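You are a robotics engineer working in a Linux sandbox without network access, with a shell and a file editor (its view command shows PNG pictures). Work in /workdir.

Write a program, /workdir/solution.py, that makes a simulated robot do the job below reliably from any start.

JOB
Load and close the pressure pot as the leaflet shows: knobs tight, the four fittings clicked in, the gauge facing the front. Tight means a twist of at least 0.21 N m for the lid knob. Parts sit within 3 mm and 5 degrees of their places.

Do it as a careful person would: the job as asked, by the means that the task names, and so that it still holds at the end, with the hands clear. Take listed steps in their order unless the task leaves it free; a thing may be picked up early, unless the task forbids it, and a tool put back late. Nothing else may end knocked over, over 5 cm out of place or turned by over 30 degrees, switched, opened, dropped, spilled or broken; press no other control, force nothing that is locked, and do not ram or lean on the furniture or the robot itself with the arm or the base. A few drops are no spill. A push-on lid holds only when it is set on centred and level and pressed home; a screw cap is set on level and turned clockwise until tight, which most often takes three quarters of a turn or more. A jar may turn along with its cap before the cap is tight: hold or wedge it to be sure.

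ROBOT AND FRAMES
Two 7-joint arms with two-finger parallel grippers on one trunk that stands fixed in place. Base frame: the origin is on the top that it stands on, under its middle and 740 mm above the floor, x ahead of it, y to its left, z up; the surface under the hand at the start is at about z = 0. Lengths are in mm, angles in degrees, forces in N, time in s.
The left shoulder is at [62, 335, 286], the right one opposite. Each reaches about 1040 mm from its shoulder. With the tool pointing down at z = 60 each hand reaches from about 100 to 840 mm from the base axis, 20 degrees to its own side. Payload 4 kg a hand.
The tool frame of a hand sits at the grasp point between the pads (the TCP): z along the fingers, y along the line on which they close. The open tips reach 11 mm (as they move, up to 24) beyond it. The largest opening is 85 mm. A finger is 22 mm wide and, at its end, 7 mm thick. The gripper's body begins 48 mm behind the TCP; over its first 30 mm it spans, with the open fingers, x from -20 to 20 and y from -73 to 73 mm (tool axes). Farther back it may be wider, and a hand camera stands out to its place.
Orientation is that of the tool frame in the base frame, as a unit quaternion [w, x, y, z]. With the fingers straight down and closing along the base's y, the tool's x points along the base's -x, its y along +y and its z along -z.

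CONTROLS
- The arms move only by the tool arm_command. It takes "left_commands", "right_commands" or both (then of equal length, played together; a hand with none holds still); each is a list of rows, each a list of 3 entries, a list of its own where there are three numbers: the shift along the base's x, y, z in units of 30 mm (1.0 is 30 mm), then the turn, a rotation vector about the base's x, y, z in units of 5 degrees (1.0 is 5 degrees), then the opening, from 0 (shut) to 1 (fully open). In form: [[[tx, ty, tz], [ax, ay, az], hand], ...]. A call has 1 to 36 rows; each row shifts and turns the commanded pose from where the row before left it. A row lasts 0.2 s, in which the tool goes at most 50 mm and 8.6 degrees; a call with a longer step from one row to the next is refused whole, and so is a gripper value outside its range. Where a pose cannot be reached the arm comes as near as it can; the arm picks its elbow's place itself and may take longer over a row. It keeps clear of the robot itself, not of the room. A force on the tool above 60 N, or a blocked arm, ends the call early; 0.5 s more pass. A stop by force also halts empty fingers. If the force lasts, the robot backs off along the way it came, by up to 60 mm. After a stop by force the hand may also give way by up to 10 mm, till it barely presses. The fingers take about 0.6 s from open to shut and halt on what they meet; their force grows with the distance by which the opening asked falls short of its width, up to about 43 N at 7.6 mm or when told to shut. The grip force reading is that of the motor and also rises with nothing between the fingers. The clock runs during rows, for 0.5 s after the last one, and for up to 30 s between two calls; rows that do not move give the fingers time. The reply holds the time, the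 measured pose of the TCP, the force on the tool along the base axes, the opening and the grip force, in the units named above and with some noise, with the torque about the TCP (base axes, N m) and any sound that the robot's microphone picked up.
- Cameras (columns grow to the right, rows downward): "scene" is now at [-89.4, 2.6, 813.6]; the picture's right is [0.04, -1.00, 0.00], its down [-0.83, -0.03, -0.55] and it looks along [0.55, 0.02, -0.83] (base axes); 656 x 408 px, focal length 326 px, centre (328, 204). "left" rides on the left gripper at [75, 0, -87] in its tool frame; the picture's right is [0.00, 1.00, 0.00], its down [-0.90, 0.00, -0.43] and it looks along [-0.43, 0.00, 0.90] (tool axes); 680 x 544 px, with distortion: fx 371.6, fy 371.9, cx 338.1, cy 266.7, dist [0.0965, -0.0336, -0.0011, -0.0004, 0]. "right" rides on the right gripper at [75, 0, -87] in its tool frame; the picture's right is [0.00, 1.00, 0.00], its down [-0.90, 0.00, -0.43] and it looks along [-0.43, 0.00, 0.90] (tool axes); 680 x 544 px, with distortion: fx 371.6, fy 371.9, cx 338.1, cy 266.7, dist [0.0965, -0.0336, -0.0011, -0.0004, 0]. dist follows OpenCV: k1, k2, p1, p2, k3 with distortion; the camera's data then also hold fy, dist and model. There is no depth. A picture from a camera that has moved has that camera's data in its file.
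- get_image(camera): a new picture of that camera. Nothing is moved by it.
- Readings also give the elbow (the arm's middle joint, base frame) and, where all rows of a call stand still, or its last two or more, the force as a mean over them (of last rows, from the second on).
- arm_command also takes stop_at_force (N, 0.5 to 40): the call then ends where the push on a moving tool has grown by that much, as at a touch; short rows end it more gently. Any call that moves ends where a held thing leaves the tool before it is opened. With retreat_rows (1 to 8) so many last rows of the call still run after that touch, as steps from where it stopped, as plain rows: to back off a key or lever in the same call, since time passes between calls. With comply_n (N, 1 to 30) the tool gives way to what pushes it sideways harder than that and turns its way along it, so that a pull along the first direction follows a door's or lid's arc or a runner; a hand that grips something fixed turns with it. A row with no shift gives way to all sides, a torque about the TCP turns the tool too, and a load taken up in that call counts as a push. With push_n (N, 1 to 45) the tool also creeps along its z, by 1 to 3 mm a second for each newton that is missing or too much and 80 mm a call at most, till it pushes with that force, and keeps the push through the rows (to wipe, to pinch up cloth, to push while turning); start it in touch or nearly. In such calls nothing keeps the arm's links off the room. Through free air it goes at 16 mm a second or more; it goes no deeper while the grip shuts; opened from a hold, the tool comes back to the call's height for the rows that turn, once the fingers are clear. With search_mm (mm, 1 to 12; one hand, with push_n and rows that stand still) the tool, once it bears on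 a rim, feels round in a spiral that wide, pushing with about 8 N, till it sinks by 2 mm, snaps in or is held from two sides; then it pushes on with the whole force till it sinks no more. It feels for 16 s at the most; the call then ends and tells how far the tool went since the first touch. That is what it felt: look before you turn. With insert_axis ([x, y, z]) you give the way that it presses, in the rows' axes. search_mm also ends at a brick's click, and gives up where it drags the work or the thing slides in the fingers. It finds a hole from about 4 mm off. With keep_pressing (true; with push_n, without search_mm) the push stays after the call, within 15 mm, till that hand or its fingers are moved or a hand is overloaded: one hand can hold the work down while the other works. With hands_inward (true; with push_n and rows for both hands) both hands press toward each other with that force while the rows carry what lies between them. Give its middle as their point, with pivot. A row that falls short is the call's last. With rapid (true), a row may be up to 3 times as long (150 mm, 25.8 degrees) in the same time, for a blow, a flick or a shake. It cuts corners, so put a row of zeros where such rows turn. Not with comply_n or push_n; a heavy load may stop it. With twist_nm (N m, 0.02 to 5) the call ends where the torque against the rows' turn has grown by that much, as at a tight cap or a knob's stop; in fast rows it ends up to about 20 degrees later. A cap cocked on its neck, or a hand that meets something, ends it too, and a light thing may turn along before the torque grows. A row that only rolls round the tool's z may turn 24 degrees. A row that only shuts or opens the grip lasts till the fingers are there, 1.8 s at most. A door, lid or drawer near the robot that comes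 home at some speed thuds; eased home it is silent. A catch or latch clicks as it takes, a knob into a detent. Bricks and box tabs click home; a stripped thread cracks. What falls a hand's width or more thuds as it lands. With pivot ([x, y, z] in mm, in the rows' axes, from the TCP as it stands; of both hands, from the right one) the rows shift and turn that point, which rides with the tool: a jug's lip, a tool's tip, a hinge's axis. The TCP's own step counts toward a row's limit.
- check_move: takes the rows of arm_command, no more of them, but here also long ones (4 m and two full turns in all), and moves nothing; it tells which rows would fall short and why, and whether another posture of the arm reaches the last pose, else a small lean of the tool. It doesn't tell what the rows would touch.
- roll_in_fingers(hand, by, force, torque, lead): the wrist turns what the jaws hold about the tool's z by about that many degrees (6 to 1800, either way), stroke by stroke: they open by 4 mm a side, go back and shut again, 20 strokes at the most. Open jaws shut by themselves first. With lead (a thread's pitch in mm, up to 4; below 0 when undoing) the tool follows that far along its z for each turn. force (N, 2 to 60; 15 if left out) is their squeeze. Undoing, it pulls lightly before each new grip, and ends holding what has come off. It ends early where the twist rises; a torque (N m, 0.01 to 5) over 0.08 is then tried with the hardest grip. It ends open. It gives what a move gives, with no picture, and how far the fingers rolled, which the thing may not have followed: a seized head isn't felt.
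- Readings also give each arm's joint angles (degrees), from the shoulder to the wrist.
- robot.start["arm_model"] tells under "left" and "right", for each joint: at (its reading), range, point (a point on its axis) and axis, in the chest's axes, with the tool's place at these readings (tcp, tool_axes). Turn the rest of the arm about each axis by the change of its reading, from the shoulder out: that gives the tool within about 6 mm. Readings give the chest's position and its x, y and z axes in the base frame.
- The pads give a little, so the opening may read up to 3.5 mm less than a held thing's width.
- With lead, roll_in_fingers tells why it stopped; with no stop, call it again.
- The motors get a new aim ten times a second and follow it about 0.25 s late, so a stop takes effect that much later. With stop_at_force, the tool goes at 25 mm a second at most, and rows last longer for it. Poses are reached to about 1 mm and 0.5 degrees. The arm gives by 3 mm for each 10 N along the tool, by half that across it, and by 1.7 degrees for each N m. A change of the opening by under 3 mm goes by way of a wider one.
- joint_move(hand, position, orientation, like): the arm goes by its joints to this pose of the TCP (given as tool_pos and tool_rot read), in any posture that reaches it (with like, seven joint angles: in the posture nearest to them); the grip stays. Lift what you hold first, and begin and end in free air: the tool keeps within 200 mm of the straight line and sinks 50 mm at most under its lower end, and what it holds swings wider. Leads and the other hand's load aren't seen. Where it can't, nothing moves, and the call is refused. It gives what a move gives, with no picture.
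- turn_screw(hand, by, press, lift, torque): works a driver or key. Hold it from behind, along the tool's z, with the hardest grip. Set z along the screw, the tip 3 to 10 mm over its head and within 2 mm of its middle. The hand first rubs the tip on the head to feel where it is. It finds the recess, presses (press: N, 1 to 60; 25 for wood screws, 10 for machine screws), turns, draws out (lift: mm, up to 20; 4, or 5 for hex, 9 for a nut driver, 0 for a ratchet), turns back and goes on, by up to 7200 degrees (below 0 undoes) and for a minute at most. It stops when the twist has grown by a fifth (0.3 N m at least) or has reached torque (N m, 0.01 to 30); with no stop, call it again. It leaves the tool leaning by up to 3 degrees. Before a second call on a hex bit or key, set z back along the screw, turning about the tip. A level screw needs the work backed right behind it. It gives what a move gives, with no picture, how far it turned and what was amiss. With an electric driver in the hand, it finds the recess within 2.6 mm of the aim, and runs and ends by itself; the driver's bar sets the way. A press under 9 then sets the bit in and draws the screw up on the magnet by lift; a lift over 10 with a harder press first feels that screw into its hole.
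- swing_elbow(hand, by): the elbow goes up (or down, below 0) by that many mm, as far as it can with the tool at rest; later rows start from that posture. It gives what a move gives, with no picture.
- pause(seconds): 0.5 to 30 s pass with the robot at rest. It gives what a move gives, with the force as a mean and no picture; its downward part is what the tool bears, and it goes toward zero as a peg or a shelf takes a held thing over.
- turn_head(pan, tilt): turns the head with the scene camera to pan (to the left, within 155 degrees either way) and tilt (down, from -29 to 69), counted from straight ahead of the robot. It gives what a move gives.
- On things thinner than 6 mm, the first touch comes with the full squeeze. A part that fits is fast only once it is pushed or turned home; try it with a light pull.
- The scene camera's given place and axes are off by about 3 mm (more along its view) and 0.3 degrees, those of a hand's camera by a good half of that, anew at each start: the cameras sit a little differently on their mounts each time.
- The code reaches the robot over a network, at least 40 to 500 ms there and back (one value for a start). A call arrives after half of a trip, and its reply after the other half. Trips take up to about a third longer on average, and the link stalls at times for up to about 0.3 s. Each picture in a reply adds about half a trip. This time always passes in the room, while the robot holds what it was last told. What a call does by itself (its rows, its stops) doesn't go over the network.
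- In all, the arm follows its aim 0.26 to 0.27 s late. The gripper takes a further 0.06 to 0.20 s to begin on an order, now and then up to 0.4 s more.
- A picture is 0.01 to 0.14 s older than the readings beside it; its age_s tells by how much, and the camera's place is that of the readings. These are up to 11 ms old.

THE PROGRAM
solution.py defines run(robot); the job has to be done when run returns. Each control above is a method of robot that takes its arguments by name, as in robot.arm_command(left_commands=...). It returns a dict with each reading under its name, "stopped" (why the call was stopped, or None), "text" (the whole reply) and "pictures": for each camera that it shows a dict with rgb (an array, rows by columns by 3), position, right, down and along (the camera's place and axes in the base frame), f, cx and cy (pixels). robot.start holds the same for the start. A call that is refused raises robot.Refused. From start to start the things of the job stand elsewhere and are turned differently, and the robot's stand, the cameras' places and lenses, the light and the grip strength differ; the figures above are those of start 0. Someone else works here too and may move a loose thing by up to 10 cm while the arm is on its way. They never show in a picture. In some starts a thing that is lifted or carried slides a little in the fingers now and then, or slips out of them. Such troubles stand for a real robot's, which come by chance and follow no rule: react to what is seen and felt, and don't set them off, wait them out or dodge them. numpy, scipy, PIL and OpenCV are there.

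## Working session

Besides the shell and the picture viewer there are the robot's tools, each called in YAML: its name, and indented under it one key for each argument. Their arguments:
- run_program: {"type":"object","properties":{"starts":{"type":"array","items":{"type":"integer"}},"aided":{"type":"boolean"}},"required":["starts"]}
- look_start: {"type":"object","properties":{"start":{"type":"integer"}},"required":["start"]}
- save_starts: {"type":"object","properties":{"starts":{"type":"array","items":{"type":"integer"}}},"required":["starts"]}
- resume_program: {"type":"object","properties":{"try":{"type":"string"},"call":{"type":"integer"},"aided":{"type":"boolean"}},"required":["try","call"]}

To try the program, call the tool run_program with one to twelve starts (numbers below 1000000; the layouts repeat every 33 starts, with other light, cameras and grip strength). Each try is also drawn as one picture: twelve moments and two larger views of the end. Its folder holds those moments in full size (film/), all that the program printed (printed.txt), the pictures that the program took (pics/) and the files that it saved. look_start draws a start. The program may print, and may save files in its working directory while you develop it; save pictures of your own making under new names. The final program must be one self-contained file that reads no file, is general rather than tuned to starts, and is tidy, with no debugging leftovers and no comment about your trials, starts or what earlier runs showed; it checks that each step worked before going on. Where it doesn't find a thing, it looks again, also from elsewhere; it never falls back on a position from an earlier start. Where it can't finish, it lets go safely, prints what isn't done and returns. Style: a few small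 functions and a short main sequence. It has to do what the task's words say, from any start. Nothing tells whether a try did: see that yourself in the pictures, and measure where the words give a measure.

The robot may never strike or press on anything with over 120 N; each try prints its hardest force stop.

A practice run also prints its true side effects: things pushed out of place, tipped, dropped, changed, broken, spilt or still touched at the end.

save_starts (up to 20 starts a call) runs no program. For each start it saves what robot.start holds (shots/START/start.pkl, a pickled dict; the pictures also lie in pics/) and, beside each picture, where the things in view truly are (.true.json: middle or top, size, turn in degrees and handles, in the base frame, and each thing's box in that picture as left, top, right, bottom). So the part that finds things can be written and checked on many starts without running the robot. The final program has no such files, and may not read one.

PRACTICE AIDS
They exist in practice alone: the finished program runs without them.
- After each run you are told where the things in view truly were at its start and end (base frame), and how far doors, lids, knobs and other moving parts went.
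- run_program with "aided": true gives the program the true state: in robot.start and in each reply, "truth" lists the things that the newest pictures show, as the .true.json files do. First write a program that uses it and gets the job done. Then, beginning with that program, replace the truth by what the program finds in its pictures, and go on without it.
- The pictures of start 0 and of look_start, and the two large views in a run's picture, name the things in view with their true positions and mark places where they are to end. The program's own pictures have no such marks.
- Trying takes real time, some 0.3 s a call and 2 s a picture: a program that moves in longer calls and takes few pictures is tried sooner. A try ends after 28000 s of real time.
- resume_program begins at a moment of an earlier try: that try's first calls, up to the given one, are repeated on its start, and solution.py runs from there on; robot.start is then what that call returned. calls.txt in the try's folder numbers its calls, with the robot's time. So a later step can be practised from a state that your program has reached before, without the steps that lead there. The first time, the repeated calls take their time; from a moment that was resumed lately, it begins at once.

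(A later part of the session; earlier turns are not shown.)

run_program:
  starts: [34,97,72,45,90,77,93,96]
  aided: true

```text
start 34: the program ran to its end; ended at 527 s after 179 calls; force stops 0; side effects: none; picture: runs/033_start34/film.png
truly, at the start (base frame, mm): sealant bottle middle [569.0, 335.0, 57.0], turned 175.0 degrees; neck strainer middle [477.0, 203.0, 48.0], turned -151.0 degrees; lid seal middle [339.0, 249.0, 16.0], turned -76.0 degrees; pot lid middle [296.0, -197.0, 30.0], turned 61.0 degrees; lid knob middle [333.0, 123.0, 12.0], turned -104.0 degrees; lid knob middle [267.0, 130.0, 12.0], turned -115.0 degrees; lid knob middle [237.0, 40.0, 12.0], turned 73.0 degrees; dip tube middle [429.0, 407.0, 90.0], turned -70.0 degrees; pressure gauge middle [432.0, -43.0, 34.0], turned 157.0 degrees; safety valve middle [335.0, 45.0, 24.0], turned -158.0 degrees; air regulator middle [542.0, -246.0, 26.0], turned -177.0 degrees; seal rest middle [339.0, 249.0, 6.0], turned -76.0 degrees; strainer rack middle [340.0, 405.0, 43.0], turned -90.0 degrees; tube stand middle [429.0, 407.0, 70.0], turned -70.0 degrees; lid rest middle [309.0, -152.0, 6.0], turned -111.0 degrees; fittings rack middle [485.0, -170.0, 13.0], turned -90.0 degrees
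truly, at the end (base frame, mm): sealant bottle middle [569.0, 335.0, 57.0], turned 175.0 degrees; neck strainer middle [477.0, 203.0, 48.0], turned -151.0 degrees; lid seal middle [339.0, 249.0, 16.0], turned -76.0 degrees; pot lid middle [296.0, -197.0, 30.0], turned 61.0 degrees; lid knob middle [333.0, 123.0, 12.0], turned -104.0 degrees; lid knob middle [267.0, 130.0, 12.0], turned -115.0 degrees; lid knob middle [237.0, 40.0, 12.0], turned 73.0 degrees; dip tube middle [429.0, 407.0, 90.0], turned -70.0 degrees; pressure gauge middle [225.0, 353.0, 11.0], turned 31.0 degrees; safety valve middle [537.0, -182.0, 10.0], turned 91.0 degrees; air regulator middle [505.0, -337.0, 13.0], turned -141.0 degrees; strainer rack middle [340.0, 405.0, 43.0], turned -90.0 degrees; tube stand middle [429.0, 407.0, 70.0], turned -70.0 degrees
regulator FAILED the regulator slipped out of the fingers
valve gap 0 centred None off None 
gauge gap 18 centred 8 off (15, 43) -> moved, off by 2

start 97: the program ran to its end; ended at 818 s after 278 calls; force stops 0; side effects: none; picture: runs/033_start97/film.png
truly, at the start (base frame, mm): sealant bottle middle [465.0, 191.0, 57.0], turned -31.0 degrees; neck strainer middle [162.0, 364.0, 48.0], turned 28.0 degrees; lid seal middle [192.0, 221.0, 16.0], turned -92.0 degrees; pot lid middle [258.0, -223.0, 31.0], turned 24.0 degrees; lid knob middle [299.0, 140.0, 12.0], turned 99.0 degrees; lid knob middle [320.0, -68.0, 12.0], turned -80.0 degrees; lid knob middle [234.0, -28.0, 12.0], turned -143.0 degrees; dip tube middle [403.0, 332.0, 90.0], turned -70.0 degrees; pressure gauge middle [529.0, -159.0, 18.0], turned 16.0 degrees; safety valve middle [364.0, -359.0, 24.0], turned -92.0 degrees; air regulator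 middle [518.0, -197.0, 26.0], turned -160.0 degrees; tube stand middle [403.0, 332.0, 70.0], turned -70.0 degrees; strainer rack middle [290.0, 355.0, 43.0], turned -90.0 degrees; lid rest middle [275.0, -204.0, 6.0], turned -90.0 degrees; fittings rack middle [471.0, -224.0, 13.0], turned -90.0 degrees; leaflet middle [650.0, -200.0, 133.0], turned -90.0 degrees
truly, at the end (base frame, mm): sealant bottle middle [465.0, 191.0, 57.0], turned -31.0 degrees; neck strainer middle [162.0, 364.0, 48.0], turned 28.0 degrees; lid seal middle [192.0, 221.0, 16.0], turned -92.0 degrees; pot lid middle [258.0, -223.0, 31.0], turned 24.0 degrees; lid knob middle [299.0, 140.0, 12.0], turned 99.0 degrees; lid knob middle [320.0, -68.0, 12.0], turned -80.0 degrees; lid knob middle [234.0, -28.0, 12.0], turned -143.0 degrees; dip tube middle [403.0, 332.0, 90.0], turned -70.0 degrees; pressure gauge middle [349.0, -354.0, 11.0], turned -144.0 degrees; safety valve middle [557.0, 107.0, 10.0], turned 69.0 degrees; air regulator middle [522.0, -189.0, 12.0], turned 29.0 degrees; strainer rack middle [290.0, 355.0, 43.0], turned -90.0 degrees; tube stand middle [403.0, 332.0, 70.0], turned -70.0 degrees
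regulator gap 1 centred None off None 
valve gap 85 centred 5 off (12, 20) -> moved, off by 13
gauge gap 1 centred None off (15, 44) -> moved, off by 6

start 72: the program ran to its end; ended at 665 s after 240 calls; force stops 0; side effects: pressed on wallx+ with the arm or base; picture: runs/033_start72/film.png
truly, at the start (base frame, mm): sealant bottle middle [155.0, 165.0, 57.0], turned 166.0 degrees; neck strainer middle [309.0, 225.0, 48.0], turned -117.0 degrees; lid seal middle [418.0, 169.0, 16.0], turned -82.0 degrees; pot lid middle [248.0, -354.0, 25.0], turned -108.0 degrees; lid knob middle [290.0, 45.0, 12.0], turned -102.0 degrees; lid knob middle [241.0, -16.0, 12.0], turned -170.0 degrees; lid knob middle [323.0, -100.0, 12.0], turned -57.0 degrees; dip tube middle [475.0, 304.0, 90.0], turned -110.0 degrees; pressure gauge middle [432.0, -203.0, 34.0], turned -121.0 degrees; safety valve middle [550.0, 31.0, 24.0], turned -61.0 degrees; air regulator middle [438.0, -140.0, 26.0], turned -66.0 degrees; leaflet middle [670.0, -312.0, 133.0], turned -93.0 degrees; seal rest middle [418.0, 169.0, 6.0], turned -82.0 degrees; fittings rack middle [485.0, -270.0, 13.0], turned -90.0 degrees; strainer rack middle [340.0, 305.0, 43.0], turned -90.0 degrees; tube stand middle [475.0, 304.0, 70.0], turned -110.0 degrees
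truly, at the end (base frame, mm): sealant bottle middle [155.0, 165.0, 57.0], turned 166.0 degrees; neck strainer middle [309.0, 225.0, 48.0], turned -117.0 degrees; lid seal middle [418.0, 169.0, 16.0], turned -82.0 degrees; pot lid middle [248.0, -354.0, 25.0], turned -108.0 degrees; lid knob middle [290.0, 45.0, 12.0], turned -102.0 degrees; lid knob middle [241.0, -16.0, 12.0], turned -170.0 degrees; lid knob middle [323.0, -100.0, 12.0], turned -57.0 degrees; dip tube middle [475.0, 304.0, 90.0], turned -110.0 degrees; pressure gauge middle [432.0, -203.0, 34.0], turned -121.0 degrees; safety valve middle [600.0, 40.0, 10.0], turned 6.0 degrees; air regulator middle [444.0, -349.0, 13.0], turned 162.0 degrees; strainer rack middle [340.0, 305.0, 43.0], turned -90.0 degrees
regulator FAILED the right arm was held up
valve gap 1 centred None off (13, 48) -> moved, off by 1

start 45: the program ran to its end; ended at 764 s after 304 calls; force stops 0; side effects: none; picture: runs/033_start45/film.png
truly, at the start (base frame, mm): sealant bottle middle [488.0, 152.0, 57.0], turned 173.0 degrees; neck strainer middle [596.0, 152.0, 48.0], turned -163.0 degrees; lid seal middle [243.0, 171.0, 16.0], turned -67.0 degrees; pot lid middle [271.0, -361.0, 27.0], turned 50.0 degrees; lid knob middle [277.0, 24.0, 12.0], turned 100.0 degrees; lid knob middle [295.0, -35.0, 12.0], turned -79.0 degrees; lid knob middle [215.0, -154.0, 12.0], turned 105.0 degrees; dip tube middle [477.0, 289.0, 90.0], turned -111.0 degrees; pressure gauge middle [374.0, -163.0, 34.0], turned 42.0 degrees; safety valve middle [205.0, -98.0, 24.0], turned -100.0 degrees; air regulator middle [518.0, -33.0, 26.0], turned 3.0 degrees; leaflet middle [666.0, -285.0, 133.0], turned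 -89.0 degrees; fittings rack middle [485.0, -270.0, 13.0], turned -90.0 degrees; tube stand middle [477.0, 289.0, 70.0], turned -111.0 degrees; strainer rack middle [340.0, 305.0, 43.0], turned -90.0 degrees; lid rest middle [342.0, -306.0, 6.0], turned -112.0 degrees
truly, at the end (base frame, mm): sealant bottle middle [488.0, 152.0, 57.0], turned 173.0 degrees; neck strainer middle [596.0, 152.0, 48.0], turned -163.0 degrees; lid seal middle [243.0, 171.0, 16.0], turned -67.0 degrees; pot lid middle [271.0, -361.0, 27.0], turned 50.0 degrees; lid knob middle [277.0, 24.0, 12.0], turned 100.0 degrees; lid knob middle [295.0, -35.0, 12.0], turned -79.0 degrees; lid knob middle [215.0, -154.0, 12.0], turned 105.0 degrees; dip tube middle [477.0, 289.0, 90.0], turned -111.0 degrees; pressure gauge middle [374.0, 193.0, 11.0], turned 149.0 degrees; safety valve middle [219.0, 319.0, 10.0], turned -91.0 degrees; air regulator middle [595.0, 21.0, 13.0], turned 176.0 degrees; strainer rack middle [340.0, 305.0, 43.0], turned -90.0 degrees
regulator gap 1 centred 6 off (12, 52) -> moved, off by 5
valve gap 1 centred None off (23, 48) -> moved, off by 1
gauge gap 51 centred 6 off (13, 43) -> moved, off by 1

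start 90: the program ran to its end; ended at 443 s after 176 calls; force stops 0; side effects: none; picture: runs/033_start90/film.png
truly, at the start (base frame, mm): sealant bottle middle [428.0, 120.0, 57.0], turned 140.0 degrees; neck strainer middle [214.0, 446.0, 50.0], turned -173.0 degrees; lid seal middle [218.0, 313.0, 16.0], turned -80.0 degrees; pot lid middle [191.0, -156.0, 26.0], turned -13.0 degrees; lid knob middle [181.0, 184.0, 12.0], turned -98.0 degrees; lid knob middle [230.0, 73.0, 12.0], turned -90.0 degrees; lid knob middle [140.0, 25.0, 12.0], turned -77.0 degrees; dip tube middle [465.0, 318.0, 90.0], turned -111.0 degrees; pressure gauge middle [330.0, -25.0, 34.0], turned -121.0 degrees; safety valve middle [446.0, -237.0, 24.0], turned -33.0 degrees; air regulator middle [470.0, -181.0, 26.0], turned -3.0 degrees; fittings rack middle [385.0, -120.0, 13.0], turned -90.0 degrees; leaflet middle [599.0, -100.0, 133.0], turned -90.0 degrees; lid rest middle [184.0, -70.0, 6.0], turned -76.0 degrees; tube stand middle [465.0, 318.0, 70.0], turned -111.0 degrees; strainer rack middle [257.0, 451.0, 43.0], turned -107.0 degrees
truly, at the end (base frame, mm): sealant bottle middle [428.0, 120.0, 57.0], turned 140.0 degrees; neck strainer middle [214.0, 446.0, 50.0], turned -173.0 degrees; lid seal middle [218.0, 313.0, 16.0], turned -80.0 degrees; pot lid middle [191.0, -156.0, 26.0], turned -13.0 degrees; lid knob middle [181.0, 184.0, 12.0], turned -98.0 degrees; lid knob middle [230.0, 73.0, 12.0], turned -90.0 degrees; lid knob middle [140.0, 25.0, 12.0], turned -77.0 degrees; dip tube middle [465.0, 318.0, 90.0], turned -111.0 degrees; pressure gauge middle [363.0, -4.0, 11.0], turned -24.0 degrees; safety valve middle [261.0, -301.0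, 10.0], turned 7.0 degrees; air regulator middle [293.0, -45.0, 13.0], turned -124.0 degrees; strainer rack middle [257.0, 451.0, 43.0], turned -107.0 degrees
regulator FAILED the right arm was held up
valve gap 6 centred 7 off (12, 48) -> moved, off by 1
gauge skipped

start 77: the program ran to its end; ended at 469 s after 164 calls; force stops 0; side effects: none; picture: runs/033_start77/film.png
truly, at the start (base frame, mm): sealant bottle middle [463.0, 162.0, 57.0], turned 69.0 degrees; neck strainer middle [117.0, -59.0, 48.0], turned -108.0 degrees; lid seal middle [355.0, -13.0, 16.0], turned 7.0 degrees; pot lid middle [796.0, -214.0, 26.0], turned 96.0 degrees; lid knob middle [424.0, -169.0, 12.0], turned 5.0 degrees; lid knob middle [486.0, -119.0, 12.0], turned -12.0 degrees; lid knob middle [610.0, -106.0, 12.0], turned 14.0 degrees; dip tube middle [317.0, 155.0, 90.0], turned -25.0 degrees; pressure gauge middle [672.0, 65.0, 34.0], turned -151.0 degrees; safety valve middle [647.0, -179.0, 24.0], turned 149.0 degrees; air regulator middle [919.0, 123.0, 26.0], turned -75.0 degrees; tube stand middle [317.0, 155.0, 70.0], turned -25.0 degrees; seal rest middle [355.0, -13.0, 6.0], turned 7.0 degrees; strainer rack middle [195.0, -60.0, 43.0], turned 0.0 degrees; leaflet middle [750.0, 299.0, 133.0], turned 0.0 degrees; fittings rack middle [723.0, 116.0, 13.0], turned 11.0 degrees
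truly, at the end (base frame, mm): sealant bottle middle [463.0, 162.0, 57.0], turned 69.0 degrees; neck strainer middle [117.0, -59.0, 48.0], turned -108.0 degrees; lid seal middle [355.0, -13.0, 16.0], turned 7.0 degrees; pot lid middle [796.0, -214.0, 26.0], turned 96.0 degrees; lid knob middle [424.0, -169.0, 12.0], turned 5.0 degrees; lid knob middle [486.0, -119.0, 12.0], turned -12.0 degrees; lid knob middle [610.0, -106.0, 12.0], turned 14.0 degrees; dip tube middle [317.0, 155.0, 90.0], turned -25.0 degrees; pressure gauge middle [662.0, 9.0, 11.0], turned 133.0 degrees; safety valve middle [690.0, -137.0, 10.0], turned 137.0 degrees; air regulator middle [258.0, -242.0, 13.0], turned -178.0 degrees
regulator gap 1 centred 9 off (13, 52) -> moved, off by 2
valve FAILED the valve slipped out of the fingers
gauge skipped

start 93: the program ran to its end; ended at 549 s after 218 calls; force stops 0; side effects: none; picture: runs/033_start93/film.png
truly, at the start (base frame, mm): sealant bottle middle [547.0, -43.0, 57.0], turned 103.0 degrees; neck strainer middle [289.0, 472.0, 48.0], turned 40.0 degrees; lid seal middle [421.0, 232.0, 16.0], turned -83.0 degrees; pot lid middle [196.0, -145.0, 25.0], turned -111.0 degrees; lid knob middle [236.0, 142.0, 12.0], turned 136.0 degrees; lid knob middle [266.0, 57.0, 12.0], turned -105.0 degrees; lid knob middle [350.0, -40.0, 12.0], turned -51.0 degrees; dip tube middle [559.0, 336.0, 90.0], turned -129.0 degrees; pressure gauge middle [474.0, -74.0, 34.0], turned 160.0 degrees; safety valve middle [443.0, -310.0, 24.0], turned 167.0 degrees; air regulator middle [574.0, 67.0, 26.0], turned 81.0 degrees; fittings rack middle [448.0, -174.0, 13.0], turned -103.0 degrees; tube stand middle [559.0, 336.0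, 70.0], turned -129.0 degrees; strainer rack middle [340.0, 405.0, 43.0], turned -90.0 degrees; seal rest middle [421.0, 232.0, 6.0], turned -83.0 degrees; lid rest middle [316.0, -139.0, 6.0], turned -93.0 degrees
truly, at the end (base frame, mm): sealant bottle middle [547.0, -43.0, 57.0], turned 103.0 degrees; neck strainer middle [289.0, 472.0, 48.0], turned 40.0 degrees; lid seal middle [421.0, 232.0, 16.0], turned -83.0 degrees; pot lid middle [196.0, -145.0, 25.0], turned -111.0 degrees; lid knob middle [236.0, 142.0, 12.0], turned 136.0 degrees; lid knob middle [266.0, 57.0, 12.0], turned -105.0 degrees; lid knob middle [350.0, -40.0, 12.0], turned -51.0 degrees; dip tube middle [559.0, 336.0, 90.0], turned -129.0 degrees; pressure gauge middle [590.0, 202.0, 11.0], turned -105.0 degrees; safety valve middle [219.0, 281.0, 10.0], turned -9.0 degrees; air regulator middle [570.0, 62.0, 26.0], turned 117.0 degrees; strainer rack middle [340.0, 405.0, 43.0], turned -90.0 degrees
regulator FAILED the regulator slipped out of the fingers
valve gap 1 centred None off (14, 48) -> moved, off by 1
gauge gap 1 centred 5 off (13, 68) -> moved, off by 2

start 96: the program ran to its end; ended at 802 s after 286 calls; force stops 0; side effects: none; picture: runs/033_start96/film.png
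truly, at the start (base frame, mm): sealant bottle middle [447.0, 155.0, 57.0], turned -36.0 degrees; neck strainer middle [130.0, -106.0, 48.0], turned -175.0 degrees; lid seal middle [340.0, -110.0, 16.0], turned 1.0 degrees; pot lid middle [764.0, -245.0, 30.0], turned -66.0 degrees; lid knob middle [456.0, -98.0, 12.0], turned 54.0 degrees; lid knob middle [533.0, -89.0, 12.0], turned -13.0 degrees; lid knob middle [547.0, -189.0, 12.0], turned 19.0 degrees; dip tube middle [207.0, 63.0, 90.0], turned 1.0 degrees; pressure gauge middle [634.0, -114.0, 11.0], turned 57.0 degrees; safety valve middle [763.0, 146.0, 24.0], turned -141.0 degrees; air regulator middle [894.0, 46.0, 26.0], turned 25.0 degrees; seal rest middle [340.0, -110.0, 6.0], turned 1.0 degrees; tube stand middle [207.0, 63.0, 70.0], turned 1.0 degrees; leaflet middle [735.0, 280.0, 133.0], turned -1.0 degrees; strainer rack middle [195.0, -60.0, 43.0], turned 0.0 degrees; fittings rack middle [728.0, -25.0, 13.0], turned -32.0 degrees
truly, at the end (base frame, mm): sealant bottle middle [447.0, 155.0, 57.0], turned -36.0 degrees; neck strainer middle [130.0, -106.0, 48.0], turned -175.0 degrees; lid seal middle [340.0, -110.0, 16.0], turned 1.0 degrees; pot lid middle [764.0, -245.0, 30.0], turned -66.0 degrees; lid knob middle [456.0, -98.0, 12.0], turned 54.0 degrees; lid knob middle [533.0, -89.0, 12.0], turned -13.0 degrees; lid knob middle [547.0, -189.0, 12.0], turned 19.0 degrees; dip tube middle [207.0, 63.0, 90.0], turned 1.0 degrees; pressure gauge middle [651.0, -115.0, 11.0], turned 15.0 degrees; safety valve middle [252.0, -263.0, 10.0], turned 53.0 degrees; air regulator middle [281.0, 262.0, 12.0], turned 135.0 degrees
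regulator gap 4 centred 6 off (12, 52) -> moved, off by 0
valve gap 14 centred 6 off (13, 48) -> moved, off by 21
gauge gap 6 centred 6 off (13, 43) gauge FAILED the fingers did not close on the gauge
```

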